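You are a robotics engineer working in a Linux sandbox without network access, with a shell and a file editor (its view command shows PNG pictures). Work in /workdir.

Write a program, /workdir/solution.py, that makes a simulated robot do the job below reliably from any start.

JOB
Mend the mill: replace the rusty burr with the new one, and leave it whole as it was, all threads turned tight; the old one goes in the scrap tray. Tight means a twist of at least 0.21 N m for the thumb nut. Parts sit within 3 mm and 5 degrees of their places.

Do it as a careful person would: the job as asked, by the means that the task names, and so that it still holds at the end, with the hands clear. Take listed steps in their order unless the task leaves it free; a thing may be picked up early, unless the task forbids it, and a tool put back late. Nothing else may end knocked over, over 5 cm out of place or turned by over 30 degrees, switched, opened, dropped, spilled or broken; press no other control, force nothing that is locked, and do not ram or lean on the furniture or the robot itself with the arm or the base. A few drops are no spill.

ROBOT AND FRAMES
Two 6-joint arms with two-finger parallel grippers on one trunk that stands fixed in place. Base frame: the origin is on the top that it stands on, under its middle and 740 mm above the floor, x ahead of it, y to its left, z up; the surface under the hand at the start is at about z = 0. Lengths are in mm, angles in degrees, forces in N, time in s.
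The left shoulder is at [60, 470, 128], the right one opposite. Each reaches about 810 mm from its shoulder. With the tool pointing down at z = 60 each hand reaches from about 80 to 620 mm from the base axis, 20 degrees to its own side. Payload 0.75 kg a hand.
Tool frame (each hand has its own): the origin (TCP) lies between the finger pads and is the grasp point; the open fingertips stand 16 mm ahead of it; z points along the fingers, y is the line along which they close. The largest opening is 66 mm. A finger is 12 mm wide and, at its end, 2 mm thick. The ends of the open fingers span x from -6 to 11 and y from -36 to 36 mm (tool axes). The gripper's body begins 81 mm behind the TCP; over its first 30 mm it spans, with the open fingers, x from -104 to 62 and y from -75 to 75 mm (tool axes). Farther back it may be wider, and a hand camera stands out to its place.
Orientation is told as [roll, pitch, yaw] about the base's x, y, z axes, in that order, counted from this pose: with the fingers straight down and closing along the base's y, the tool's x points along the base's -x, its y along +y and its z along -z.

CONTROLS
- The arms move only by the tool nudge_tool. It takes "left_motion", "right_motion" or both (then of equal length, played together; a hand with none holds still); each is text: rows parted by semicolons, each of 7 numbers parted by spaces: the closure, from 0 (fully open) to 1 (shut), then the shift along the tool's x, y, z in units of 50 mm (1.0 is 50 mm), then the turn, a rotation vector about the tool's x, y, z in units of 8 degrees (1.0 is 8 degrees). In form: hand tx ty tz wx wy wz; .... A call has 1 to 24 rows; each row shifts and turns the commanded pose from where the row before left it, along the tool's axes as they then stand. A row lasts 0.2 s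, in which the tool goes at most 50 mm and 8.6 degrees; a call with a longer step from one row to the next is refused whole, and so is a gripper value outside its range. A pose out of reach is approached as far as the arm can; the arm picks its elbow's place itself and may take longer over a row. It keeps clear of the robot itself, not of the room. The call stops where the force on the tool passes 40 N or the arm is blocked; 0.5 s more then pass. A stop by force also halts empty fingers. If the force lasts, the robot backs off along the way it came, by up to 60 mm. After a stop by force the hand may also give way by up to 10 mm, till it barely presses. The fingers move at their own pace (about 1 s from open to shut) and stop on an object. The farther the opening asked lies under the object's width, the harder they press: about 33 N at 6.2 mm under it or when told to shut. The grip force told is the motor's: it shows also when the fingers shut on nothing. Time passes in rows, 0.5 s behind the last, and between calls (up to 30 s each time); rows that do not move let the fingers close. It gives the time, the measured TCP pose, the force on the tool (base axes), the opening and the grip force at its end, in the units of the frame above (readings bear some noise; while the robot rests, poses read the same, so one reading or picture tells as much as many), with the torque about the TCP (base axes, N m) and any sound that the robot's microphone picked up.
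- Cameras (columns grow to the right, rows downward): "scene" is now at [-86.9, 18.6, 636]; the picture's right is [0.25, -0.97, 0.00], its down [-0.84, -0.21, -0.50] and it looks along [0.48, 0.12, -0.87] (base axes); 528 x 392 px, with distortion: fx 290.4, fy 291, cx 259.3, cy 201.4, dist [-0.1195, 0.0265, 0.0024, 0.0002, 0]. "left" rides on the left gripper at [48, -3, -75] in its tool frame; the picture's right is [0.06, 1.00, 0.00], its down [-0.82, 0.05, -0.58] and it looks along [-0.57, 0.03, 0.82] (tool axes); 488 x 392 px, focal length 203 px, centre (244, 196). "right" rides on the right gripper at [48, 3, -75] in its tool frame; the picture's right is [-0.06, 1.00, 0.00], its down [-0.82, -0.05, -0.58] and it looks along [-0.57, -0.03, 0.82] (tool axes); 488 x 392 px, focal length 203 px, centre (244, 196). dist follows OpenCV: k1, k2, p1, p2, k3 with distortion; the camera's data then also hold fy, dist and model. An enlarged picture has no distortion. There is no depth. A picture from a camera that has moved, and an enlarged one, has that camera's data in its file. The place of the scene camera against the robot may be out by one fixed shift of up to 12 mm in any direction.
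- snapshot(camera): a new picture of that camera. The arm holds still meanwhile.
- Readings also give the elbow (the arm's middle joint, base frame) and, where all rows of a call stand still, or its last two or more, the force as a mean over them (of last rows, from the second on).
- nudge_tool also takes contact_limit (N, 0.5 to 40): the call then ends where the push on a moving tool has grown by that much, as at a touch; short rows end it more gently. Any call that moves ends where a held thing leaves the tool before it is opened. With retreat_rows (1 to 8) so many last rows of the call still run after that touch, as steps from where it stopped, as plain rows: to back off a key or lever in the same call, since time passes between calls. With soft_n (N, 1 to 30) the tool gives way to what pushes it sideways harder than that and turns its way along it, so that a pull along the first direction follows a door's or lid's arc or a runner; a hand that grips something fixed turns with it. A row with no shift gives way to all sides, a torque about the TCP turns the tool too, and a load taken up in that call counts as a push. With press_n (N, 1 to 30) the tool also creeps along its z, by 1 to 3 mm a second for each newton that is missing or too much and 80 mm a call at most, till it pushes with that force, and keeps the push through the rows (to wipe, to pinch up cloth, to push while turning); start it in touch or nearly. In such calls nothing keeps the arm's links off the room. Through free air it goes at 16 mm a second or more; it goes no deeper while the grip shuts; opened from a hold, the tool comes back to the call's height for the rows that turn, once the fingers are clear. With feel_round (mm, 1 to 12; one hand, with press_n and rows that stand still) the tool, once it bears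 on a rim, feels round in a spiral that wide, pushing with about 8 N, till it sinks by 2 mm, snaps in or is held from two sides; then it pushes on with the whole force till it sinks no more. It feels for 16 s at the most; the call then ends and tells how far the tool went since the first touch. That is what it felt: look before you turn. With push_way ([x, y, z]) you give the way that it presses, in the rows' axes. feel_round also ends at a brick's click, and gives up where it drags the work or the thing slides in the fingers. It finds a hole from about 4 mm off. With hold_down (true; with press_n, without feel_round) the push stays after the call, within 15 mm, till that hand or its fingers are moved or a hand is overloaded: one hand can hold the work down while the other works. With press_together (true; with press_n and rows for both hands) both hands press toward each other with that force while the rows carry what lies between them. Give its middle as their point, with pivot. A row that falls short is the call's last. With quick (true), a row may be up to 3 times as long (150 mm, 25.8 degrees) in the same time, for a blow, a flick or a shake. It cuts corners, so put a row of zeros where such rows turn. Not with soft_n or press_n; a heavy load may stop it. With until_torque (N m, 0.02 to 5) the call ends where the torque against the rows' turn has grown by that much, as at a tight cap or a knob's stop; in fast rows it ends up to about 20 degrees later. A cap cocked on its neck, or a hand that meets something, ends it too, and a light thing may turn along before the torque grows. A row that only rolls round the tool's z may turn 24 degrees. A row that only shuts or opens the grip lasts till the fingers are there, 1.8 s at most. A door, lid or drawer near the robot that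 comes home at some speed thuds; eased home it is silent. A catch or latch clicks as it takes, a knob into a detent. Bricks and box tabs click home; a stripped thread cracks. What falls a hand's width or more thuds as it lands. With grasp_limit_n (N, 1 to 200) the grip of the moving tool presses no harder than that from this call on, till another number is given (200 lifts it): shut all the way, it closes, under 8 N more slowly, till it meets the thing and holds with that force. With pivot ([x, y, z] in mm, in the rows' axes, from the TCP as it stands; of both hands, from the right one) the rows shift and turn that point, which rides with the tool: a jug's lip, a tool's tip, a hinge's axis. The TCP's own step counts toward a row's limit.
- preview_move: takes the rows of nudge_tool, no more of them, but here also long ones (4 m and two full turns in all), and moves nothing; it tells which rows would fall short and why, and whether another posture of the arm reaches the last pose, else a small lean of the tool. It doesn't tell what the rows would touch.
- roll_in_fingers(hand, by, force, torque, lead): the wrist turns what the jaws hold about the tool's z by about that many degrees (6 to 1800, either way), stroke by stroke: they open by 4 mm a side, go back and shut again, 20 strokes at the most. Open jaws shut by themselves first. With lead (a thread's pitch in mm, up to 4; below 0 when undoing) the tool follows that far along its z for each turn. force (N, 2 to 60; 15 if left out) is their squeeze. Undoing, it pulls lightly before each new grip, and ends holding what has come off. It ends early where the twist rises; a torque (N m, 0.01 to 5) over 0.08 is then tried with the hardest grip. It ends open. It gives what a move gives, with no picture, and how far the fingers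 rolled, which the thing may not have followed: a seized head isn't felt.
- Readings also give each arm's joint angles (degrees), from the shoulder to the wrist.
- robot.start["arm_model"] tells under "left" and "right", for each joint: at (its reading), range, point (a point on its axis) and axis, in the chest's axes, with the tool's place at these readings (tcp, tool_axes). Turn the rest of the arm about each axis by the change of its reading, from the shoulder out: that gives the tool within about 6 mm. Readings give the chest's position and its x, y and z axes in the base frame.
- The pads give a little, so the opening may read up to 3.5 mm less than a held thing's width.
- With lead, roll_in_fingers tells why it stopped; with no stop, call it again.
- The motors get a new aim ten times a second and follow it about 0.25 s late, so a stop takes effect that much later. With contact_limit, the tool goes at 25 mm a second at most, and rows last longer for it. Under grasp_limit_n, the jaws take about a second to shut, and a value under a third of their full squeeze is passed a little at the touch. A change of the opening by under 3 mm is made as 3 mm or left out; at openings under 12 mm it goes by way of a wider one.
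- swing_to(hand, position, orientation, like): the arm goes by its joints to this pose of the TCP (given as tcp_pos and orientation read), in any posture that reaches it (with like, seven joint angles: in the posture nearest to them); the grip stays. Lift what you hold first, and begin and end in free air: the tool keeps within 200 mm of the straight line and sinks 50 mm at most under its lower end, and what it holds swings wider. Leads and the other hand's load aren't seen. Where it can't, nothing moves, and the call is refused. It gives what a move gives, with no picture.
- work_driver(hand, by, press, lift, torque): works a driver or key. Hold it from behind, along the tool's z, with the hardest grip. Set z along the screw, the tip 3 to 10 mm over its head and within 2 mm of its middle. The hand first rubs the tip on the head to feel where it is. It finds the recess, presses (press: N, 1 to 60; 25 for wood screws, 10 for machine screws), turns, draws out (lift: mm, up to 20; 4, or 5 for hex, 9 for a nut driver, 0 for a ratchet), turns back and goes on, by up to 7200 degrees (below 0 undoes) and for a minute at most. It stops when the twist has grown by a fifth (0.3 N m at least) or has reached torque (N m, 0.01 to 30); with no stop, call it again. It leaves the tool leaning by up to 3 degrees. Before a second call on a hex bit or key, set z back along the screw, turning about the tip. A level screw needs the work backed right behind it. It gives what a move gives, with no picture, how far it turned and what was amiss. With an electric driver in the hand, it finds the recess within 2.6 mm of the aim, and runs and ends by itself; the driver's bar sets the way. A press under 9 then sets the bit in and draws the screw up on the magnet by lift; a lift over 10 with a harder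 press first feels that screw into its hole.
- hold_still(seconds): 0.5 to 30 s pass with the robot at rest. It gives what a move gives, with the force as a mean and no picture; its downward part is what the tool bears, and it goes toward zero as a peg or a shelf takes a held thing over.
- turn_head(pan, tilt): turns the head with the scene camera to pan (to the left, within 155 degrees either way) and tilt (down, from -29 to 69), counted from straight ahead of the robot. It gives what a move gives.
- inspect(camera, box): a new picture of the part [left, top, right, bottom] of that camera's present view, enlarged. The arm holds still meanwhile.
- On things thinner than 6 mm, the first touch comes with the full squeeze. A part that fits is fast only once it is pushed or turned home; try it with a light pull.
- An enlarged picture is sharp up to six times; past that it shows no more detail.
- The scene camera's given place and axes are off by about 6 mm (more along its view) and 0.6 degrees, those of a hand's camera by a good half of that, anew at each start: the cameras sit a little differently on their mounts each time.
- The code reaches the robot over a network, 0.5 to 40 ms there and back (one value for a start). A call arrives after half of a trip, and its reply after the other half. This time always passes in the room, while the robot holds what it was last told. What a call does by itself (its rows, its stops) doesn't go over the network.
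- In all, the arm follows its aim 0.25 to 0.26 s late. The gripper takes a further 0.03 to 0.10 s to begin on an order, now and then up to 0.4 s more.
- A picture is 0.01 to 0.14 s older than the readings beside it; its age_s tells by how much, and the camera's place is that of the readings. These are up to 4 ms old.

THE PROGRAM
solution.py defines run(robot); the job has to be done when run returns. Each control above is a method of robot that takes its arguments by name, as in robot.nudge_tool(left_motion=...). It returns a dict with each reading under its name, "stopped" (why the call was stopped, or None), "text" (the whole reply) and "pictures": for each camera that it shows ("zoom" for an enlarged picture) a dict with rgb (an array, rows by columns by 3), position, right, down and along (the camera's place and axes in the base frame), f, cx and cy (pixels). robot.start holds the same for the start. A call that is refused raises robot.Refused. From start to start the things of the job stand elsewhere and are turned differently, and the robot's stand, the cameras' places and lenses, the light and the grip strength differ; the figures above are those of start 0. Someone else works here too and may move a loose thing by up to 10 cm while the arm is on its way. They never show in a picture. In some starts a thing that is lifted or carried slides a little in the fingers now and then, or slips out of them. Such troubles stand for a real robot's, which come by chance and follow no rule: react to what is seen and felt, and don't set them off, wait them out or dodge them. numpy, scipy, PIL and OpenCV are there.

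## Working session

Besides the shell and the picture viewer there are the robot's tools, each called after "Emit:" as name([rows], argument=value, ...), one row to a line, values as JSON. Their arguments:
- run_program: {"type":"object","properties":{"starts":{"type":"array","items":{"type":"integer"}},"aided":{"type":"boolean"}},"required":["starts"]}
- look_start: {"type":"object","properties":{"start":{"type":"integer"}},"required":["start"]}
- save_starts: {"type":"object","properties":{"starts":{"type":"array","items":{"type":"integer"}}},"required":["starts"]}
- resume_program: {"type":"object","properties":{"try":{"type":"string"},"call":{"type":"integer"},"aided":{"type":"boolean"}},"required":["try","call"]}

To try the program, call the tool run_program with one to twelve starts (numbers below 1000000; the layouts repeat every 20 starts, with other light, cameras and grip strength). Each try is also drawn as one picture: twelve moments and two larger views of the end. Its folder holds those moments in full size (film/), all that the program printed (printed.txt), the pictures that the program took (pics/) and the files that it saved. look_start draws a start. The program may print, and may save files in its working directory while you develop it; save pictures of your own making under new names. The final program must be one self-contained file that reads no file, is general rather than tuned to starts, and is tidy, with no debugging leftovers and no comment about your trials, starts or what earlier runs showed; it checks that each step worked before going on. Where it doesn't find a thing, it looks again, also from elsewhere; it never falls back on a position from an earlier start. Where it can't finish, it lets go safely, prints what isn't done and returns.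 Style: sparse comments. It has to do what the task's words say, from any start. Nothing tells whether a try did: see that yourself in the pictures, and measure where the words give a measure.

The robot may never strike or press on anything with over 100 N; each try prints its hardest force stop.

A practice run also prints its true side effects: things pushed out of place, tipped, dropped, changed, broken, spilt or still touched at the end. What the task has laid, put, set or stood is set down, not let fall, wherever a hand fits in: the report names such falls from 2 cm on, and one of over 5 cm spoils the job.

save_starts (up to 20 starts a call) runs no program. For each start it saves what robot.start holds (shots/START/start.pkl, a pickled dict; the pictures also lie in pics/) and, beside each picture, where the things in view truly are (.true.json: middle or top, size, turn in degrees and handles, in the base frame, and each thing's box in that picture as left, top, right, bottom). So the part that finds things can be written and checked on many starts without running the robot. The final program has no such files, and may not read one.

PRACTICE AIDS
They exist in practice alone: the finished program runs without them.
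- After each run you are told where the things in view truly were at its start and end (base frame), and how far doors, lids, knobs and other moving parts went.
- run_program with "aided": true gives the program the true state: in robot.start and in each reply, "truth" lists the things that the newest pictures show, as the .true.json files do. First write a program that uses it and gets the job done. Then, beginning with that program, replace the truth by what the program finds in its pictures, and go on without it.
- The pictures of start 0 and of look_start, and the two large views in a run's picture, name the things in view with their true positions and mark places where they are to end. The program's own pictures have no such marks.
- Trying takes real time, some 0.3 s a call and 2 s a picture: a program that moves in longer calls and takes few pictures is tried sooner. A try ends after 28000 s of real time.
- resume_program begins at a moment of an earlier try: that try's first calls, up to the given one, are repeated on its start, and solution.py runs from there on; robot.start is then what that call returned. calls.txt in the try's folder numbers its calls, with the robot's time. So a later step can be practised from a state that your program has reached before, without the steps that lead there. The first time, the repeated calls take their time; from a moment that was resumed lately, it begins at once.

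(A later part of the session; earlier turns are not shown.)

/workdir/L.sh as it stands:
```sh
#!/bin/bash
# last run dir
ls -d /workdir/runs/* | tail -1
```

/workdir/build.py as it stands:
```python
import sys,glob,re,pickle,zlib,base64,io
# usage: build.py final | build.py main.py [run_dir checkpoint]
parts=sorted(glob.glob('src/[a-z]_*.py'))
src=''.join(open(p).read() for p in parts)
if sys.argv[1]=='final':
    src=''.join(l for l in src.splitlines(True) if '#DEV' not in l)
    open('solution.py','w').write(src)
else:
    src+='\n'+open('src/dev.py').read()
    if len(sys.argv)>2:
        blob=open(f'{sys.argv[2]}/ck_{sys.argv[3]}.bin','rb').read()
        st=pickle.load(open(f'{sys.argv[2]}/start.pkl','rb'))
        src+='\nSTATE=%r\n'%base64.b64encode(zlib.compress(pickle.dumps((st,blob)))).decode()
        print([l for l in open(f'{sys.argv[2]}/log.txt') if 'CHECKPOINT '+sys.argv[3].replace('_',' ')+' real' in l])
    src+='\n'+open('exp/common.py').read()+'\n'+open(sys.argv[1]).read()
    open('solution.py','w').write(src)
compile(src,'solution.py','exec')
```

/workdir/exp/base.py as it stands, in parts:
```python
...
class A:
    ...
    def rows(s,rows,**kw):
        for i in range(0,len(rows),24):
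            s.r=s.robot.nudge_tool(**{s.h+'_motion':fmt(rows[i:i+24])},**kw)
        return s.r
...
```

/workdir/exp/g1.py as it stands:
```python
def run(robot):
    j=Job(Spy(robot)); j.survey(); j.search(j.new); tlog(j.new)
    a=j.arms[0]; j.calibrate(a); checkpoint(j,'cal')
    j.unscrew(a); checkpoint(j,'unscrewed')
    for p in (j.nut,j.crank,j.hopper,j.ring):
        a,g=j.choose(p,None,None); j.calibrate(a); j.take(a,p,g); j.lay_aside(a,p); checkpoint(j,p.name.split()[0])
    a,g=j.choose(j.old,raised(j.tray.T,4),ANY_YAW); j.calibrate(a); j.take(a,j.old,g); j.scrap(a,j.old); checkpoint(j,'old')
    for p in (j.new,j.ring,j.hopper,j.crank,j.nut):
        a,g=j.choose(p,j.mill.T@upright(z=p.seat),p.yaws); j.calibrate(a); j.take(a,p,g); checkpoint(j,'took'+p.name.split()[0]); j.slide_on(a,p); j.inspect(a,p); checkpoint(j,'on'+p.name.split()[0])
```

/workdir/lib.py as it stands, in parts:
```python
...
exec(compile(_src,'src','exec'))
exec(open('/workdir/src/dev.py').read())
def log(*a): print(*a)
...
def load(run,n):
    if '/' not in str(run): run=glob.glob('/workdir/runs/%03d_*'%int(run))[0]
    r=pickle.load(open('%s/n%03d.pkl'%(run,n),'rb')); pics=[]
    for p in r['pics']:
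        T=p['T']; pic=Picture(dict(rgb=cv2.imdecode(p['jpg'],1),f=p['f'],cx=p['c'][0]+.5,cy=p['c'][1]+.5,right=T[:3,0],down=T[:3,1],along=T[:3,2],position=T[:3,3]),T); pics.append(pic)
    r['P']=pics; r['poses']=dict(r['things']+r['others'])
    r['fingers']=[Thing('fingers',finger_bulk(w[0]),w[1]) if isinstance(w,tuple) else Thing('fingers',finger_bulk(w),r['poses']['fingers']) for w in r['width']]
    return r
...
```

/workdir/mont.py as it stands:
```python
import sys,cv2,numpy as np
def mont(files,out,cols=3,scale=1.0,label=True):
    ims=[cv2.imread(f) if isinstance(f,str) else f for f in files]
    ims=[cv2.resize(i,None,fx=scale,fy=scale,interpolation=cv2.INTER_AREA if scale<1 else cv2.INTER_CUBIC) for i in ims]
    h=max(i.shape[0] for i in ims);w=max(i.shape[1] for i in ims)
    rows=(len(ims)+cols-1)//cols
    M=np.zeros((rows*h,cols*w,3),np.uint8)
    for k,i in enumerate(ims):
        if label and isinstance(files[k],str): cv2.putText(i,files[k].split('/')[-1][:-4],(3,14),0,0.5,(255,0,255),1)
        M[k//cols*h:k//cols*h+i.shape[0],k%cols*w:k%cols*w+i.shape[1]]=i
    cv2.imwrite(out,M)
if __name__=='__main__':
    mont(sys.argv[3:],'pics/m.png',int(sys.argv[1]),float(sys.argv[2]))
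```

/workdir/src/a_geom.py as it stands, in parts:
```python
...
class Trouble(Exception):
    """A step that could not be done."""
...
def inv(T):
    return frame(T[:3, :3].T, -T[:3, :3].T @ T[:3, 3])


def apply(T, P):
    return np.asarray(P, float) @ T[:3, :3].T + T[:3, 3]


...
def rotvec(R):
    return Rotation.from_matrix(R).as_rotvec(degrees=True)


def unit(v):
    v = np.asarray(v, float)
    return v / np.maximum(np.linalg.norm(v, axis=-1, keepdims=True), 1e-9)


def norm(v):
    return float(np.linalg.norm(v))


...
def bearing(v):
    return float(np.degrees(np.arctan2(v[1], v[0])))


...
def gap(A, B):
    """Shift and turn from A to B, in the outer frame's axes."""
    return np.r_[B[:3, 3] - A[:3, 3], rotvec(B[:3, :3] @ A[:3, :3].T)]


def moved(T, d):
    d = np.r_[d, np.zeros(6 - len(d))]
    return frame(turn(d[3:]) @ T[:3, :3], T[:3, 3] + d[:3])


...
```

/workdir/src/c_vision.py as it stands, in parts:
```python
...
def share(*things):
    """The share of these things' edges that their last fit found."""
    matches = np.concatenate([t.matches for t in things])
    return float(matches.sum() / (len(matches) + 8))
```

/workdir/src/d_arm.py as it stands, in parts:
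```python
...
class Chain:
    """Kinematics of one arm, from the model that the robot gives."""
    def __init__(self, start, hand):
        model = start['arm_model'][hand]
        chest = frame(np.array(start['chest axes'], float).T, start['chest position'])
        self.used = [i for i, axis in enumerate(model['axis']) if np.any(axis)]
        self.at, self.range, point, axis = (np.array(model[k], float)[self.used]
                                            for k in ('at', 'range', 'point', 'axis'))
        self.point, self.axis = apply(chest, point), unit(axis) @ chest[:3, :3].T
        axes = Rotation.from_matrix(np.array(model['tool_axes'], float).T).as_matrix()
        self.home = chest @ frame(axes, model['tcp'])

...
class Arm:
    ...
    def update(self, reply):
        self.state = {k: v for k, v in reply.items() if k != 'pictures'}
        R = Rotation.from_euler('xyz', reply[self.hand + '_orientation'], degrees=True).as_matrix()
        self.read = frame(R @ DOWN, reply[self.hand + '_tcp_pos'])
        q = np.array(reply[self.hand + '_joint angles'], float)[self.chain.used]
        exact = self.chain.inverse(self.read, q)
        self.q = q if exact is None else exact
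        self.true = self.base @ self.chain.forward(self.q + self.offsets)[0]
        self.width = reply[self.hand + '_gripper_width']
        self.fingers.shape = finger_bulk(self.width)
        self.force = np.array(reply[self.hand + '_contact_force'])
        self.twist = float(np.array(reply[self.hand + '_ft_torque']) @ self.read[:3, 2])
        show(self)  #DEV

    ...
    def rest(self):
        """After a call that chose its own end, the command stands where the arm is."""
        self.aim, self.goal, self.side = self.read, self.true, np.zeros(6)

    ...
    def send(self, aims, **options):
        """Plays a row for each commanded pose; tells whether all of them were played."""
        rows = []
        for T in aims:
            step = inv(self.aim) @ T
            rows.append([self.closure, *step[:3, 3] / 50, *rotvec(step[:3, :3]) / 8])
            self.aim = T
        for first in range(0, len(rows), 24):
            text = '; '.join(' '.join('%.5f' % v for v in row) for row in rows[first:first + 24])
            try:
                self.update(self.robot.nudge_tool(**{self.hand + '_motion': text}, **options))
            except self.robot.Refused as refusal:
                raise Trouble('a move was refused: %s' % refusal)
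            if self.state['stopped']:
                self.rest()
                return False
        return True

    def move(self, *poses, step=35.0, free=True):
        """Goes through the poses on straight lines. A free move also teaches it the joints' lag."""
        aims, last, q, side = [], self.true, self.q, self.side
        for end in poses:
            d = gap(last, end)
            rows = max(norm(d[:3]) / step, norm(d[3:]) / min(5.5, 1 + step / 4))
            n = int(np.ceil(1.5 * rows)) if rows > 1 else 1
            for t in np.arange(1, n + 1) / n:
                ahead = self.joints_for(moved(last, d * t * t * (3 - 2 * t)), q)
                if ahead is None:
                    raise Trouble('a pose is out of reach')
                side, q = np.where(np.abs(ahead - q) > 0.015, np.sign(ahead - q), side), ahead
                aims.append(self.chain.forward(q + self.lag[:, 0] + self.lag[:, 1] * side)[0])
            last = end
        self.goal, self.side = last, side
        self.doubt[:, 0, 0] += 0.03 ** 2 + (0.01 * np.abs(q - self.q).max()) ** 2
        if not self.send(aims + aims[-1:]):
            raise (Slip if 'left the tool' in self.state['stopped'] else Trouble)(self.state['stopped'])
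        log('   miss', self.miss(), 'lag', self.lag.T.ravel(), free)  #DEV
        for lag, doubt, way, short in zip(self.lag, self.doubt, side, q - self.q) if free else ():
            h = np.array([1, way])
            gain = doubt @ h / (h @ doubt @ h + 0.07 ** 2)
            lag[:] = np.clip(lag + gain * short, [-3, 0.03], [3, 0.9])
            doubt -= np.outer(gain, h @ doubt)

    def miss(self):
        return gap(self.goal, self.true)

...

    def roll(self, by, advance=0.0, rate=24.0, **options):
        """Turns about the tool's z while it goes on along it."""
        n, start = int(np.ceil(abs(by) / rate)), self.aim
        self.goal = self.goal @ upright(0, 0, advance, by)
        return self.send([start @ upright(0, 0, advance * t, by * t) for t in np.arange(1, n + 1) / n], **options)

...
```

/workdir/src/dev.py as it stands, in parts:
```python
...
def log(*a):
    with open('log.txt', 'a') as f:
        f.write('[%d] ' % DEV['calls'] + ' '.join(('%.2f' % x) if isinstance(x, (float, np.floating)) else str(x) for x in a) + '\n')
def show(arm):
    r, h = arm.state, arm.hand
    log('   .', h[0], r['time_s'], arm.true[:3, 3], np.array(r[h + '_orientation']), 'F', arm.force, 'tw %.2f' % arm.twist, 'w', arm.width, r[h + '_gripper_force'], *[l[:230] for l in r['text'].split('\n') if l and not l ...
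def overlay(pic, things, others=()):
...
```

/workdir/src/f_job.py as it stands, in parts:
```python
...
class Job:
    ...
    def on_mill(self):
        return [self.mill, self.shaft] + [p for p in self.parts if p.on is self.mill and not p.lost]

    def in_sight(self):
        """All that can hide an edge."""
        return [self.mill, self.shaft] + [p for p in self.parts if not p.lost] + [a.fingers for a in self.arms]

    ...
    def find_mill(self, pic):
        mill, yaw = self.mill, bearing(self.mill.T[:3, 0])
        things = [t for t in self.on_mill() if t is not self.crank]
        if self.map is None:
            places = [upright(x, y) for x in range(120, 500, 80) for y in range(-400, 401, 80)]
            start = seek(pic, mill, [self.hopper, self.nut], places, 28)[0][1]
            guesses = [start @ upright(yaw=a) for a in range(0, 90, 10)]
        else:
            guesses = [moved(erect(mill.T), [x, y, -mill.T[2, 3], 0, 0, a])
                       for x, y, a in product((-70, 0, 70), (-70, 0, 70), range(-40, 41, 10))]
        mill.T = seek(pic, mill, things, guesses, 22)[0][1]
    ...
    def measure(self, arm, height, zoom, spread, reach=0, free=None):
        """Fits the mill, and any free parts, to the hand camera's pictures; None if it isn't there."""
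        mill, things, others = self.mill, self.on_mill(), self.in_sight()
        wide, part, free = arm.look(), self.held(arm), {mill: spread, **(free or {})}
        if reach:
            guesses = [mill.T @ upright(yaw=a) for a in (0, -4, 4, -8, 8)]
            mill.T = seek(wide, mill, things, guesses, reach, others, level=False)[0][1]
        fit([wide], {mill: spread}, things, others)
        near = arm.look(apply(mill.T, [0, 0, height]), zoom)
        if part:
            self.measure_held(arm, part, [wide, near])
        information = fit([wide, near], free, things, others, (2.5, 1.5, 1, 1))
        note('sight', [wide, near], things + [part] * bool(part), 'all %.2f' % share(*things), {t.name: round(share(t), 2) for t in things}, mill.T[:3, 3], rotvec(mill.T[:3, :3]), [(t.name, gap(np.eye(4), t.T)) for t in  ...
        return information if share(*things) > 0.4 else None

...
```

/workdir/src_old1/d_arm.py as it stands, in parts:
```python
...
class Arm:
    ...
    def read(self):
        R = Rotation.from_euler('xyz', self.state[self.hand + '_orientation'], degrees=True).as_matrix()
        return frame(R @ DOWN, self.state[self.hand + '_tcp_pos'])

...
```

Emit:
run_program(starts=[1], aided=true)

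```text
start 1: the program crashed; ended at 45 s after 29 calls; force stops 0; side effects: none; picture: runs/023_start1/film.png
truly, at the start (base frame, mm): coffee mill middle [260.0, 131.0, 99.0], turned -114.0 degrees; new burr middle [224.0, 358.0, 20.0], turned -106.0 degrees; ring burr middle [260.0, 131.0, 110.0], turned -114.0 degrees; bean hopper middle [260.0, 131.0, 145.0], turned -114.0 degrees; mill crank middle [243.0, 92.0, 196.0], turned -114.0 degrees; thumb nut middle [260.0, 131.0, 196.0], turned -114.0 degrees; rusty burr middle [260.0, 131.0, 111.0], turned -114.0 degrees; mill scrap top [307.0, -73.0, 4.0], turned -74.0 degrees; small yellow t-shirt middle [298.0, -461.0, 32.0], its own corners (two of the hem, then the upper outer ends) [[219.0, -465.0, 1.0], [291.0, -457.0, 1.0], [347.0, -559.0, 1.0], [243.0, -384.0, 1.0]], the middle of its top edge [382.0, -484.0, 5.0], 21% lying open; spare part board middle [255.0, 306.0, 5.0], turned -87.0 degrees; coffee mill leaflet middle [514.0, 192.0, 133.0], turned -94.0 degrees
truly, at the end (base frame, mm): coffee mill middle [260.0, 131.0, 99.0], turned -114.0 degrees; new burr middle [224.0, 358.0, 20.0], turned -106.0 degrees; ring burr middle [260.0, 131.0, 110.0], turned -114.0 degrees; bean hopper middle [260.0, 131.0, 145.0], turned -114.0 degrees; mill crank middle [243.0, 92.0, 196.0], turned -114.0 degrees; thumb nut middle [260.0, 131.0, 196.0], turned -114.0 degrees; rusty burr middle [260.0, 131.0, 111.0], turned -114.0 degrees; mill scrap top [307.0, -73.0, 4.0], turned -74.0 degrees; spare part board middle [255.0, 306.0, 5.0], turned -87.0 degrees; small yellow t-shirt middle [298.0, -461.0, 32.0], its own corners (two of the hem, then the upper outer ends) [[219.0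, -465.0, 1.0], [291.0, -457.0, 1.0], [347.0, -559.0, 1.0], [243.0, -384.0, 1.0]], the middle of its top edge [382.0, -484.0, 5.0], 21% lying open; coffee mill leaflet middle [514.0, 192.0, 133.0], turned -94.0 degrees; scrap tray middle [307.0, -73.0, 12.0], turned -74.0 degrees
Traceback (most recent call last):
  File "solution.py", line 546, in send
    self.update(self.robot.nudge_tool(**{self.hand + '_motion': text}, **options))
                ~~~~~~~~~~~~~~~~~~~~~^^^^^^^^^^^^^^^^^^^^^^^^^^^^^^^^^^^^^^^^^^^^
  File "solution.py", line 1335, in call
    r = getattr(s.robot, name)(**kw)
Refused: row 1 steps farther than a row can; nothing moved

During handling of the above exception, another exception occurred:

Traceback (most recent call last):
  File "solution.py", line 1371, in run
    j.unscrew(a); checkpoint(j,'unscrewed')
    ~~~~~~~~~^^^
  File "solution.py", line 1284, in unscrew
    self.meet_nut(arm, -1)
    ~~~~~~~~~~~~~^^^^^^^^^
  File "solution.py", line 1262, in meet_nut
    arm.settle(raised(self.over_nut(arm, way), 14), 1.2)
    ~~~~~~~~~~^^^^^^^^^^^^^^^^^^^^^^^^^^^^^^^^^^^^^^^^^^
  File "solution.py", line 585, in settle
    self.move(T, step=step)
    ~~~~~~~~~^^^^^^^^^^^^^^
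  File "solution.py", line 570, in move
    if not self.send(aims + aims[-1:]):
           ~~~~~~~~~^^^^^^^^^^^^^^^^^^
  File "solution.py", line 548, in send
    raise Trouble('a move was refused: %s' % refusal)
<run_path>.Trouble: a move was refused: row 1 steps farther than a row can; nothing moved
```

```bash
cd /workdir && cut -c1-260 $(./L.sh)/log.txt; python3 mont.py 5 0.7 $(./L.sh)/n*.jpg
```

```text
[0]    . l 0.00 [298.5 293.  328.5] [0.4 0.6 0. ] F [-0.6 -0.3 -0.2] tw -0.03 w 66.00 0.00
[0]    . r 0.00 [ 300.6 -470.   324.9] [-0.1  0.7  0. ] F [ 0.  -0.1 -0.2] tw -0.01 w 66.00 0.00
[1]    . l 2.80 [289.2 469.5 299.1] [-0.4  0.1 -0.1] F [ 5.7 -0.7  5.1] tw 0.01 w 66.00 0.10 left joints allow a turn about the tool's z of: [170.0, -170.0]
[1]    miss [-0.8 -0.3 -0.9 -0.4  0.1 -0.1] lag [0.   0.   0.   0.   0.   0.   0.15 0.42 0.42 0.15 0.25 0.15] True
[3] crank [0.38, 0.27, 0.7, 0.32]
[3] NOTE 1 mill 0.75 [266.12 137.23  -7.15] -113.99 0.34
[5] NOTE 2 mill 0.75 [266.17 137.26  -0.15] -114.00 0.01
[7] NOTE 3 recognise new burr 0.80 [228.89 359.63   6.91] 23.99 [(0.8, 24), (0.8, 24), (0.54, 123), (0.51, 144), (0.51, 145), (0.54, 151), (0.48, 147), (0.52, 4)]
[7] TRUTH new burr [224.0, 358.0, 20.0] -106.00 24 mill [260.0, 131.0, 99.0]
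[8]    . l 10.80 [289.9 469.9 298.3] [  0.2   0.  -45.1] F [ 3.9 -1.1  5.3] tw -0.03 w 66.00 0.10 left joints allow a turn about the tool's z of: [130.0, -220.0]
[8]    miss [ 0.7   0.4  -0.8   0.14 -0.14 -0.1 ] lag [ 0.27  0.12 -0.27 -0.4   0.05  0.27  0.15  0.42  0.42  0.15  0.25  0.15] True
[9] NOTE 4 mount 0.86 [ 48.29  -1.78 -75.91]
[10]    . l 14.60 [289.9 469.  299.4] [-0.4  0.5 -0.4] F [-3.2 -0.1 -4.1] tw -0.01 w 66.00 0.10 left joints allow a turn about the tool's z of: [170.0, -170.0]
[10]    miss [-0.1 -0.8 -0.6 -0.4  0.5 -0.4] lag [ 0.25  0.12 -0.42 -0.27  0.34  0.38  0.15  0.42  0.42  0.14  0.25  0.15] True
[12] NOTE 5 mill 0.75 [266.15 137.19   0.17] -113.97 0.03
[13]    . l 21.60 [198.4 247.7 301.1] [  0.9  -0.4 -57.7] F [-1.7  3.2 -4.1] tw -0.01 w 66.00 0.00 left joints allow a turn about the tool's z of: [170.0, -170.0]
[13]    miss [ 0.74  0.01  1.1   0.14 -0.97  0.51] lag [ 0.39 -0.14 -0.33 -0.65  0.04  0.79  0.15  0.4   0.41  0.12  0.23  0.17] True
[15] NOTE 6 sight all 0.69 {'mill': 0.68, 'shaft': 0.5, 'rusty burr': 0.66, 'ring burr': 0.44, 'hopper': 0.68, 'crank': 0.69, 'thumb nut': 0.76} [280.28 160.43  -7.22] [   5.2     3.21 -115.77] []
[15]    . l 21.60 [192.7  246.4  303.44] [  0.9  -0.4 -57.7] F [-1.7  3.2 -4.1] tw -0.01 w 66.00 0.00 left joints allow a turn about the tool's z of: [170.0, -170.0]
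[15] learn left [-0.61 -0.23 -0.15  4.31 -2.4   1.88  0.88 12.22 -0.07  0.36] [ 0.   0.   0.  -0.1  0.3  0. ]
[16]    . l 25.20 [176.49 281.8  180.6 ] [  5.6 -22.  -63.3] F [0.6 0.9 3.9] tw -0.04 w 66.00 0.00 left joints allow a turn about the tool's z of: [170.0, -170.0]
[16]    miss [-0.55  0.84 -0.86  0.16 -0.01  0.16] lag [-0.16 -0.   -0.24  0.24  0.19 -0.03  0.15  0.4   0.41  0.09  0.23  0.2 ] True
[18] NOTE 7 sight all 0.67 {'mill': 0.67, 'shaft': 0.49, 'rusty burr': 0.0, 'ring burr': 0.51, 'hopper': 0.71, 'crank': 0.57, 'thumb nut': 0.54} [267.23 136.65   0.3 ] [  -0.15   -0.08 -113.84] []
[18]    . l 25.20 [175.67 281.98 180.42] [  5.6 -22.  -63.3] F [0.6 0.9 3.9] tw -0.04 w 66.00 0.00 left joints allow a turn about the tool's z of: [170.0, -170.0]
[18] learn left [-0.61 -0.18 -0.07  4.23 -2.54  1.72  0.02 12.56  0.32  0.46] [ 0.2 -0.8 -0.4  0.3  0.7 -0.1 -0.1  0.8  0.2  0.4 -0.2  0.2]
[19]    . l 28.90 [250.22 162.71 259.97] [  4.    3.  -60.7] F [-5.2  7.3 -4.4] tw -0.03 w 66.00 0.00 left joints allow a turn about the tool's z of: [170.0, -170.0]
[19]    miss [-0.13  0.03 -0.03  0.04  0.17 -0.39] lag [-0.37  0.11 -0.42  0.51  0.13 -0.45  0.15  0.4   0.4   0.09  0.23  0.17] True
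[21] NOTE 8 sight all 0.69 {'mill': 0.77, 'shaft': 0.52, 'rusty burr': 0.69, 'ring burr': 0.38, 'hopper': 0.67, 'crank': 0.67, 'thumb nut': 0.76} [265.63 137.56   0.27] [   0.12    0.16 -114.26] []
[21]    . l 28.90 [250.54 162.89 259.7 ] [  4.    3.  -60.7] F [-5.2  7.3 -4.4] tw -0.03 w 66.00 0.00 left joints allow a turn about the tool's z of: [170.0, -170.0]
[21] learn left [-0.69 -0.16 -0.06  4.27 -2.61  1.54 -0.09 12.84  0.24  0.67] [ 0.4 -0.4 -0.6  0.3  0.3  0.3 -0.3  1.   0.3  0.6 -0.2  0.7 -0.1 -0.5  0.1 -0.2  0.6 -0.7]
[22]    . l 33.90 [290.85 469.57 300.07] [ 3.5  2.9 -1.9] F [-4.7 -0.2 -5.2] tw 0.00 w 66.00 0.00 left joints allow a turn about the tool's z of: [170.0, -170.0]
[22]    miss [ 0.85 -0.23  0.07 -0.68  0.15 -0.17] lag [-0.32  0.04 -0.34  0.39 -0.01 -0.04  0.14  0.4   0.4   0.09  0.22  0.16] True
[24] NOTE 9 mill 0.75 [266.19 137.21  -0.12] -113.98 0.02
[24] CHECKPOINT cal real 43
[25]    . l 42.40 [276.75 293.28 271.05] [ 0.6 -5.1 72.5] F [-4.7  4.1 -5.1] tw 0.03 w 40.00 0.10 left joints allow a turn about the tool's z of: [280.0, -60.0]
[26]    . l 45.10 [269.17 182.57 254.  ] [ -4.4  -3.  119.6] F [-3.9  5.7 -3.6] tw 0.05 w 40.00 0.10 left hand out of reach, approached as far as the arm can: row 11 (row 11: joint 6 at its end (1 is at the shoulder); short by 9.0 mm and 4.0 degrees) left join
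[26]    miss [  2.98  45.37  25.     0.13  -0.42 -19.88] lag [ 0.2  -0.2  -0.14 -0.28 -0.1   0.49  0.14  0.4   0.4   0.11  0.22  0.16] True
[28] NOTE 10 sight all 0.75 {'mill': 0.78, 'shaft': 0.59, 'rusty burr': 0.55, 'ring burr': 0.33, 'hopper': 0.79, 'crank': 0.65, 'thumb nut': 0.75} [264.73 137.25  -0.18] [  -0.2     0.24 -114.29] [('thumb nut', array([  0.2 ,  -0.13, 188.29,  -0.34,  -0.54,   
```

View /workdir/pics/m.png

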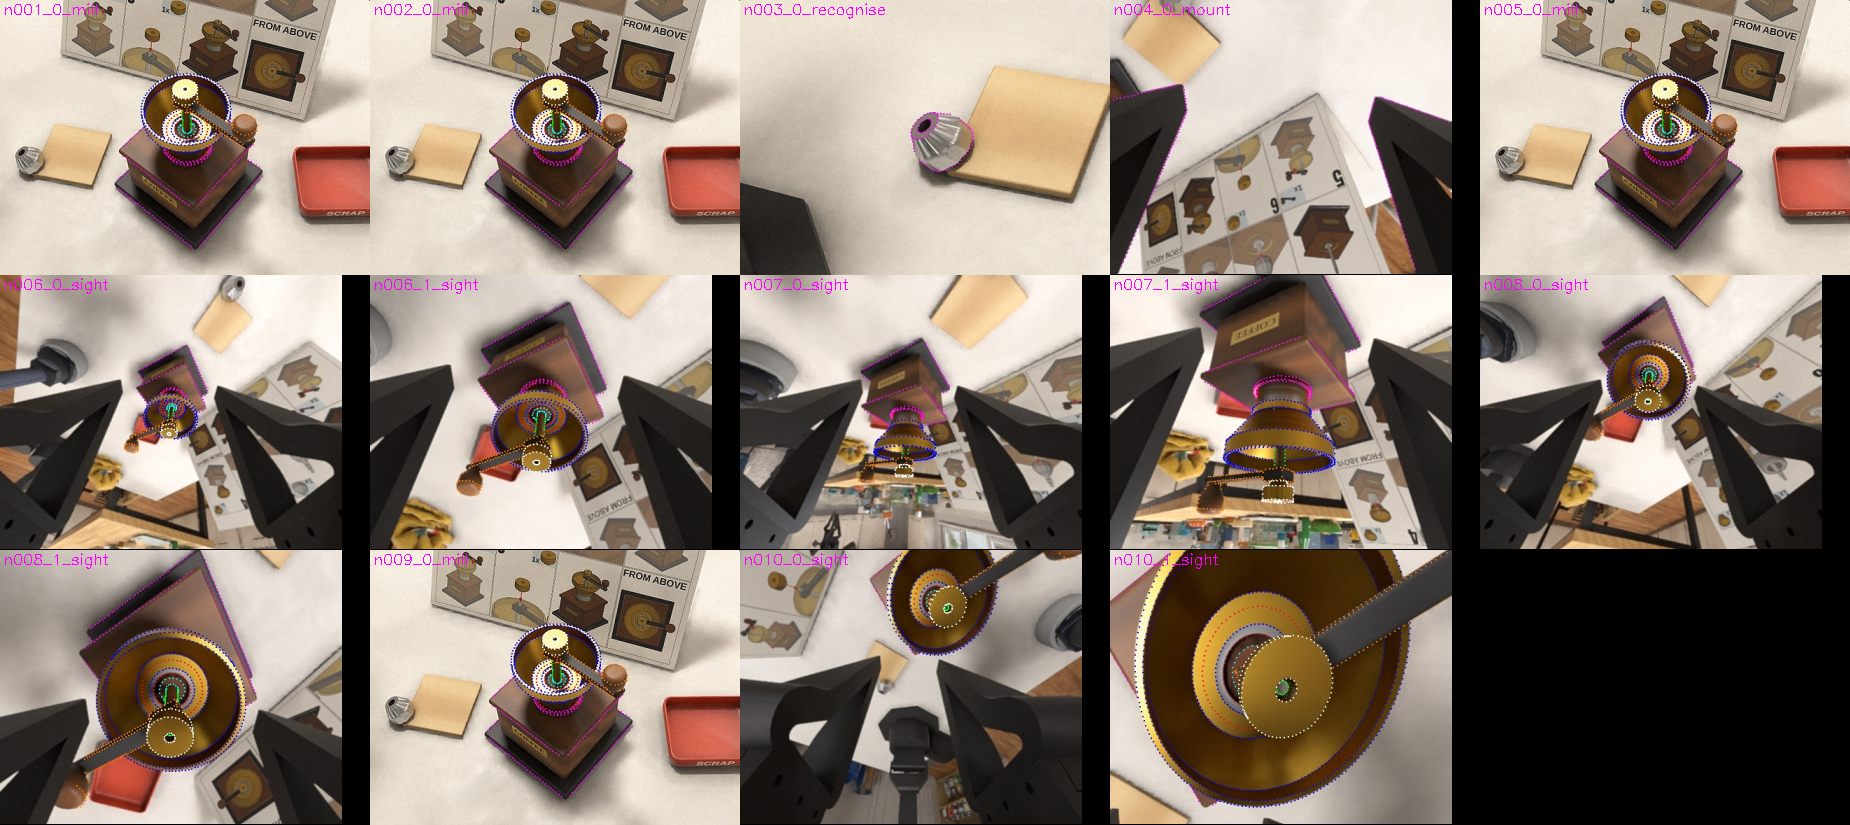

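```bash
cd /workdir && python3 - <<'E'
s=open('src/d_arm.py').read()
s=s.replace('''        self.point, self.axis = apply(chest, point), unit(axis) @ chest[:3, :3].T
''','''        # The left arm is a mirror image of the right; its joints are counted like the right one's.
        self.sense = np.where([True, False, False, True, False, True], np.sign(axis[0, 2]), 1)
        self.at, self.range = self.at * self.sense, np.sort(self.range * self.sense[:, None])
        self.point, self.axis = apply(chest, point), unit(axis * self.sense[:, None]) @ chest[:3, :3].T
''')
s=s.replace("float)[self.chain.used]\n        exact","float)[self.chain.used] * self.chain.sense\n        exact")
s=s.replace('''            step = inv(self.aim) @ T
            rows.append([self.closure, *step[:3, 3] / 50, *rotvec(step[:3, :3]) / 8])
            self.aim = T
''','''            start, d = self.aim, gap(self.aim, T)
            rolled = norm(np.cross(d[3:], T[:3, 2])) < 0.01
            n = int(max(norm(d[:3]) / 49, norm(d[3:]) / (24.01 if rolled else 8.5))) + 1
            for k in range(n):
                last, self.aim = self.aim, moved(start, d * (k + 1) / n)
                step = inv(last) @ self.aim
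                rows.append([self.closure, *step[:3, 3] / 50, *rotvec(step[:3, :3]) / 8])
''')
s=s.replace("        for lag, doubt, way, short in zip(","        if norm(self.miss()) > 20:\n            self.rest()\n            raise Trouble('the %s arm did not get there' % self.hand)\n        for lag, doubt, way, short in zip(")
s=s.replace("rate=24.0, **options","rate=23.9, **options")
open('src/d_arm.py','w').write(s)
d=open('src/dev.py').read()
d=d.replace("('left_', 'right_', 'chest', 'head', 'time')","('left_', 'right_', 'chest', 'head', 'time', 'left joints', 'right joints')")
open('src/dev.py','w').write(d)
s=open('src/f_job.py').read()
s=s.replace('''    def in_sight(self):''','''    def landmarks(self):
        covered = (self.ring, self.old, self.new) if self.hopper in self.on_mill() else ()
        return [t for t in self.on_mill() if t not in covered]

    def in_sight(self):''')
s=s.replace("mill, things, others = self.mill, self.on_mill(), self.in_sight()","mill, things, others = self.mill, self.landmarks(), self.in_sight()")
s=s.replace("things = [t for t in self.on_mill() if t is not self.crank]","things = [t for t in self.landmarks() if t is not self.crank]")
s=s.replace("mill, yaw = self.mill, bearing(self.mill.T[:3, 0])","mill = self.mill")
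s=s.replace("[(t.name, gap(np.eye(4), t.T)) for t in free if t is not mill]","*['%s %s' % (t.name, gap(np.eye(4), t.T).round(1)) for t in free if t is not mill]").replace("{t.name: round(share(t), 2) for t in things}","' '.join('%s %.2f' % (t.name[:3], share(t)) for t in things)")
open('src/f_job.py','w').write(s)
E
python3 - <<'E'
from lib import *
for s in (0,5):
  st=pickle.load(open(f'/workdir/shots/{s}/start.pkl','rb'))
  for h in ('left','right'):
    c=Chain(st,h); print(c.at,c.axis.ravel())
E
cat > S.sh <<'E'
#!/bin/bash
# short log of a run
d=${1:-$(./L.sh)}; grep -v '    \. \|   miss \|CHECKP' $d/log.txt | cut -c1-${2:-230}
E
chmod +x S.sh; python3 build.py exp/g1.py
```

```text
[-36.6   -6.1   72.5    0.01 114.36 -36.42] [ 0.    0.    1.    0.6   0.8   0.    0.6   0.8   0.    0.74 -0.55  0.4   0.6   0.8   0.   -0.01  0.01 -1.  ]
[  0.01 -19.1   90.87  -0.05 108.92  -0.16] [ 0.    0.    1.   -0.    1.    0.   -0.    1.    0.    0.95  0.    0.31  0.    1.   -0.   -0.01 -0.   -1.  ]
[-59.74  12.07  54.61  -0.01 114.18 -59.47] [ 0.    0.    1.    0.86  0.5   0.    0.86  0.5   0.    0.46 -0.79  0.4   0.86  0.5  -0.   -0.01  0.01 -1.  ]
[ 60.64  26.07  32.7    0.02 122.12  60.33] [ 0.    0.    1.   -0.87  0.49  0.   -0.87  0.49  0.    0.42  0.75  0.52 -0.87  0.49  0.   -0.01 -0.01 -1.  ]
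```

Emit:
run_program(starts=[1], aided=true)

```text
start 1: the program crashed; ended at 144 s after 90 calls; force stops 0; side effects: mill nut is still touched; picture: runs/024_start1/film.png
truly, at the start (base frame, mm): coffee mill middle [260.0, 131.0, 99.0], turned -114.0 degrees; new burr middle [224.0, 358.0, 20.0], turned -106.0 degrees; ring burr middle [260.0, 131.0, 110.0], turned -114.0 degrees; bean hopper middle [260.0, 131.0, 145.0], turned -114.0 degrees; mill crank middle [243.0, 92.0, 196.0], turned -114.0 degrees; thumb nut middle [260.0, 131.0, 196.0], turned -114.0 degrees; rusty burr middle [260.0, 131.0, 111.0], turned -114.0 degrees; mill scrap top [307.0, -73.0, 4.0], turned -74.0 degrees; small yellow t-shirt middle [298.0, -461.0, 32.0], its own corners (two of the hem, then the upper outer ends) [[219.0, -465.0, 1.0], [291.0, -457.0, 1.0], [347.0, -559.0, 1.0], [243.0, -384.0, 1.0]], the middle of its top edge [382.0, -484.0, 5.0], 21% lying open; spare part board middle [255.0, 306.0, 5.0], turned -87.0 degrees; coffee mill leaflet middle [514.0, 192.0, 133.0], turned -94.0 degrees
truly, at the end (base frame, mm): coffee mill middle [260.0, 131.0, 99.0], turned -114.0 degrees; new burr middle [224.0, 358.0, 20.0], turned -106.0 degrees; ring burr middle [260.0, 131.0, 110.0], turned -114.0 degrees; bean hopper middle [260.0, 131.0, 145.0], turned -114.0 degrees; mill crank middle [242.0, 91.0, 193.0], turned -114.0 degrees; thumb nut middle [260.0, 131.0, 210.0], turned -40.0 degrees; rusty burr middle [260.0, 131.0, 111.0], turned -114.0 degrees; mill scrap top [307.0, -73.0, 4.0], turned -74.0 degrees; spare part board middle [255.0, 306.0, 5.0], turned -87.0 degrees; coffee mill leaflet middle [514.0, 192.0, 133.0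], turned -94.0 degrees; small yellow t-shirt middle [298.0, -461.0, 32.0], its own corners (two of the hem, then the upper outer ends) [[219.0, -465.0, 1.0], [291.0, -457.0, 1.0], [347.0, -559.0, 1.0], [243.0, -384.0, 1.0]], the middle of its top edge [382.0, -484.0, 5.0], 21% lying open; scrap tray middle [307.0, -73.0, 12.0], turned -74.0 degrees
Traceback (most recent call last):
  File "solution.py", line 1387, in run
    a,g=j.choose(p,None,None); j.calibrate(a); j.take(a,p,g); j.lay_aside(a,p); checkpoint(j,p.name.split()[0])
                                                              ~~~~~~~~~~~^^^^^
  File "solution.py", line 1177, in lay_aside
    H = self.free_spot(arm, part, inv(part.T))
  File "solution.py", line 1174, in free_spot
    raise Trouble('no room to lay down the %s' % part.name)
<run_path>.Trouble: no room to lay down the thumb nut
```

```bash
cd /workdir; wc -l src/*.py exp/g1.py build.py; cat src/a_geom.py src/b_shapes.py
```

```text
  219 src/a_geom.py
   39 src/b_shapes.py
  182 src/c_vision.py
  232 src/d_arm.py
   69 src/dev.py
   68 src/e_table.py
  569 src/f_job.py
    9 exp/g1.py
   17 build.py
 1404 total
"""Replaces the rusty burr of a coffee mill with the new one and puts the mill together again."""
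from itertools import product

import cv2
import numpy as np
from scipy.optimize import least_squares
from scipy.spatial.transform import Rotation

DOWN = np.diag([-1.0, 1.0, -1.0])


class Trouble(Exception):
    """A step that could not be done."""


class Slip(Trouble):
    """A part is not where it should be, in the fingers or out of them."""


class Stuck(Trouble):
    """A part does not move along the shaft."""


class Astray(Trouble):
    """The mill or the tray has been moved."""


# ---------------------------------------------------------------- geometry (mm, degrees)

def frame(R=None, p=(0, 0, 0)):
    T = np.eye(4)
    if R is not None:
        T[:3, :3] = R
    T[:3, 3] = p
    return T


def inv(T):
    return frame(T[:3, :3].T, -T[:3, :3].T @ T[:3, 3])


def apply(T, P):
    return np.asarray(P, float) @ T[:3, :3].T + T[:3, 3]


def turn(v):
    return Rotation.from_rotvec(v, degrees=True).as_matrix()


def rotvec(R):
    return Rotation.from_matrix(R).as_rotvec(degrees=True)


def unit(v):
    v = np.asarray(v, float)
    return v / np.maximum(np.linalg.norm(v, axis=-1, keepdims=True), 1e-9)


def norm(v):
    return float(np.linalg.norm(v))


def wrap(angle):
    return (angle + 180) % 360 - 180


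def bearing(v):
    return float(np.degrees(np.arctan2(v[1], v[0])))


def upright(x=0.0, y=0.0, z=0.0, yaw=0.0):
    return frame(turn([0, 0, yaw]), [x, y, z])


def tilt(T):
    return float(np.degrees(np.arccos(np.clip(T[2, 2], -1, 1))))


def hand_at(p, yaw, pitch=0.0):
    """Tool pose with the fingers down, leaning forward along the yaw by pitch."""
    return frame(turn([0, 0, yaw]) @ turn([0, -pitch, 0]) @ DOWN, p)


def gap(A, B):
    """Shift and turn from A to B, in the outer frame's axes."""
    return np.r_[B[:3, 3] - A[:3, 3], rotvec(B[:3, :3] @ A[:3, :3].T)]


def moved(T, d):
    d = np.r_[d, np.zeros(6 - len(d))]
    return frame(turn(d[3:]) @ T[:3, :3], T[:3, 3] + d[:3])


def raised(T, dz):
    return moved(T, [0, 0, dz])


def erect(T, height=0.0):
    """T set upright about the point at that height on its z."""
    return upright(*apply(T, [0, 0, height]) - [0, 0, height], bearing(T[:3, 0]))


def jog(T, d, height=0.0):
    """T shifted and turned in its own axes, about the point at that height on its z."""
    R, pivot = turn(d[3:]), np.array([0, 0, height])
    return T @ frame(R, d[:3] + pivot - R @ pivot)


class Shape:
    """A body as a turned profile and boxes, with the edges that show in a picture."""

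    def __init__(self, profile=(), boxes=(), circles=(), sides=(), lines=(), rods=(), mid=0.0):
        self.profile, self.boxes, self.mid = profile, boxes, mid
        self.circles, self.sides, self.lines, self.rods = circles, sides, lines, rods

    def edges(self, eye, scale):
        """Rows of point and tangent, about five pixels apart."""
        out = [np.zeros((0, 6))]

        def line(a, b):
            n = int(np.clip(norm(b - a) * scale / 5, 2, 80))
            out.append(np.c_[a + (np.arange(n)[:, None] + 0.5) / n * (b - a), np.tile(unit(b - a), (n, 1))])

        for r, z, *centre in self.circles:
            n = int(np.clip(2 * np.pi * r * scale / 5, 16, 200))
            c, s = np.cos(np.arange(n) * 2 * np.pi / n), np.sin(np.arange(n) * 2 * np.pi / n)
            out.append(np.c_[r * c + sum(centre), r * s, np.full(n, z), -s, c, np.zeros(n)])
        for r0, z0, r1, z1, *centre in self.sides:
            axis = np.array([sum(centre), 0.0])
            q = (r0 + (r1 - r0) * (eye[2] - z0) / (z1 - z0)) / max(norm(eye[:2] - axis), 1e-6)
            for sign in (-1, 1) if abs(q) < 0.98 else ():
                a = np.radians(bearing(eye[:2] - axis)) + sign * np.arccos(q)
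                u = np.array([np.cos(a), np.sin(a)])
                line(np.r_[axis + r0 * u, z0], np.r_[axis + r1 * u, z1])
        for a, b in self.lines:
            line(np.array(a, float), np.array(b, float))
        for a, b, r, n1, n2 in self.rods:
            n = unit(np.cross(b - a, a - eye))
            n *= np.sign(n @ (n1 + n2))
            if min(n @ n1, n @ n2) > 0:
                line(a + r * n, b + r * n)
        return np.vstack(out)

    def hides(self, eye, P):
        d = P - eye
        end = 1 - 1.2 / np.linalg.norm(d, axis=1)
        d = np.where(np.abs(d) < 1e-9, 1e-9, d)
        hit = np.zeros(len(P), bool)
        for (r0, z0), (r1, z1) in zip(self.profile[:-1], self.profile[1:]):
            if z0 == z1:
                t = (z0 - eye[2]) / d[:, 2]
                r = np.hypot(eye[0] + t * d[:, 0], eye[1] + t * d[:, 1])
                hit |= (t > 0) & (t < end) & (r > min(r0, r1)) & (r < max(r0, r1))
                continue
            slope = (r1 - r0) / (z1 - z0)
            r = r0 + slope * (eye[2] - z0)
            a = d[:, 0] ** 2 + d[:, 1] ** 2 - (slope * d[:, 2]) ** 2 + 1e-12
            b = d[:, :2] @ eye[:2] - slope * d[:, 2] * r
            disc = b * b - a * (eye[:2] @ eye[:2] - r * r)
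            for sign in (-1, 1):
                t = (-b + sign * np.sqrt(np.abs(disc))) / a
                z = eye[2] + t * d[:, 2]
                hit |= (disc > 0) & (t > 0) & (t < end) & (z > min(z0, z1)) & (z < max(z0, z1))
        for low, high in self.boxes:
            ta, tb = (np.array(low) - eye) / d, (np.array(high) - eye) / d
            t0, t1 = np.minimum(ta, tb).max(1), np.maximum(ta, tb).min(1)
            hit |= (t0 < t1) & (t0 > 0) & (t0 < end)
        return hit

    def distance(self, P):
        """How near the nearest of the points comes to the body."""
        out = [np.maximum(np.array(low) - P, P - high).max(1) for low, high in self.boxes]
        if self.profile:
            r, z = np.array(self.profile).T
            out.append(np.max([np.hypot(P[:, 0], P[:, 1]) - r.max(), z.min() - P[:, 2], P[:, 2] - z.max()], 0))
        return float(np.min(out))

    def extent(self, T):
        """The lowest and the highest z of the body at that pose."""
        z = [apply(T, corners(box))[:, 2] for box in self.boxes]
        z += [T[2, 3] + T[2, 2] * h + np.array([-r, r]) * norm(T[2, :2]) for r, h in self.profile]
        return float(np.concatenate(z).min()), float(np.concatenate(z).max())


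def corners(box):
    return np.array(list(product(*zip(*box))), float)


def slab(half, z0, z1, r):
    """The rounded long edges of a square plate."""
    rods, h = [], half - r
    for k in range(4):
        R = turn([0, 0, 90 * k])
        for z, up in ((z1 - r, 1), (z0 + r, -1)):
            rods.append((R @ [h, 3 - h, z], R @ [h, h - 3, z], r, R[:, 0], np.array([0, 0, up])))
    return rods


def square(half, z, half_y=None):
    c = [(sx * half, sy * (half_y or half), z) for sx, sy in ((1, 1), (-1, 1), (-1, -1), (1, -1))]
    return list(zip(c, c[1:] + c[:1]))


def finger_edges(width):
    lines = []
    for side in (-1, 1):
        a, b, c, d, e = ([x, side * (width / 2 - 0.13 + y), z] for x, y, z in
                         ((14.3, 15.9, -15), (8.9, 1.5, 15), (8.9, 0, 15), (-1.1, 0, 15), (-19.4, 5.2, -35)))
        lines += [(a, b), (c, d), (d, e)]
    return Shape(lines=lines)


def finger_bulk(width):
    boxes, y = [], width / 2 - 0.8
    for x0, x1, thick, z0, z1 in ((-5, 11.5, 7.5, 6, 16), (-9, 13.5, 13, -4, 6), (-13, 15, 18, -15, -4),
                                  (-21, 19, 28, -35, -15), (-32, 24, 50, -70, -35)):
        boxes += [((x0, y, z0), (x1, y + thick, z1)), ((x0, -y - thick, z0), (x1, -y, z1))]
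    return Shape(boxes=boxes)



def box_edges(box):
    return [(a, b) for step in (4, 2, 1) for k, (a, b) in enumerate(zip(corners(box), corners(box)[step:]))
            if not k & step]


HUB, BAR = ((-10.3, -10.3, 0), (10.3, 10.3, 10)), ((10.3, -5.9, 0), (88, 5.9, 5))
MILL = Shape(profile=[(31.5, 93), (31.5, 97), (29, 97), (29, 93), (12, 93), (12, 97), (5, 97)],
             boxes=[((-74, -74, 0), (74, 74, 9)), ((-57, -57, 0), (57, 57, 86)), ((-62, -62, 86), (62, 62, 92))],
             circles=[(31.5, 97), (31.5, 93), (29, 97), (29, 93), (12, 97)],
             rods=slab(75, 0, 10, 3) + slab(63, 85, 93, 3), mid=90)
SHAFT = Shape(profile=[(5, 97), (5, 178), (2.9, 178), (2.9, 197), (1.9, 198), (0, 198)],
              boxes=[((-3.3, -3.3, 178), (3.3, 3.3, 187.8))], circles=[(5, 178), (1.9, 198)],
              sides=[(5, 100, 5, 178), (2.85, 189, 2.85, 196.5)],
              lines=box_edges(((-3.5, -3.5, 178), (3.5, 3.5, 188))), mid=170)
BURR = Shape(profile=[(5.45, 0), (18.6, 0), (18.6, 14.2), (10.8, 28), (5.45, 28), (5.45, 0)],
             circles=[(18.6, 0.2), (10.8, 28), (5.45, 28), (5.45, 0)],
             sides=[(18.6, 1, 18.6, 14), (18.6, 14.2, 10.8, 28)], mid=14)
RING = Shape(profile=[(21, 0), (27, 0), (27, 32), (25.5, 34), (15.3, 34), (15.3, 28), (21, 0)],
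             circles=[(27, 32), (25.5, 34), (15.3, 34), (27, 0)], sides=[(27, 1, 27, 32)], mid=25)
HOPPER = Shape(profile=[(28, 8), (28, 0), (30.6, 0), (30.6, 8), (52, 37), (52, 51), (49, 51), (49, 37),
                        (30.5, 8.1), (19, 8.1)],
               circles=[(52, 51), (49, 51), (52, 37), (49, 37), (30.5, 8.1), (19, 8.1), (30.6, 0), (30.6, 8)],
               sides=[(52, 37, 52, 51), (30.6, 8, 52, 37), (30.6, 0, 30.6, 8)], mid=35)
CRANK = Shape(boxes=[HUB, BAR, ((73, -9, 12), (91, 9, 34))], circles=[(12.9, 31.6, 82.3)],
              lines=box_edges(HUB) + box_edges(BAR)[:4] + square(3.75, 10),
              sides=[(5.6, 6, 12.9, 20.3, 82.3), (12.9, 20.3, 12.9, 31.6, 82.3)], mid=5)
NUT = Shape(profile=[(3.2, 0), (8, 0), (8, 5), (13.9, 5), (13.9, 16), (3.2, 16), (3.2, 0)],
            circles=[(13.9, 16), (3.2, 16), (13.9, 5), (8, 0), (3.2, 0)],
            sides=[(13.9, 5, 13.9, 16), (8, 0, 8, 5)], mid=12)
TRAY = Shape(boxes=[((-60, -50, 0), (60, 50, 1))] + [((-60, y, 0), (60, y + 2, 23)) for y in (-50, 48)]
             + [((x, -50, 0), (x + 2, 50, 23)) for x in (-60, 58)],
             lines=[((-48, y, 24), (48, y, 24)) for y in (-50, 50)] + [((x, -38, 24), (x, 38, 24)) for x in (-60, 60)],
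             mid=24)
MAST = Shape(profile=[(45, 0), (45, 700)])
ARM_BASE = Shape(profile=[(100, 0), (100, 130)])
HAND_BODY = np.array([*product((-104, -62, -20, 20, 62), (-75, -38, 0, 38, 75), (-81, -111)),
                      *product((-45, 0, 45), (-45, 0, 45), (-150, -200))], float)
```

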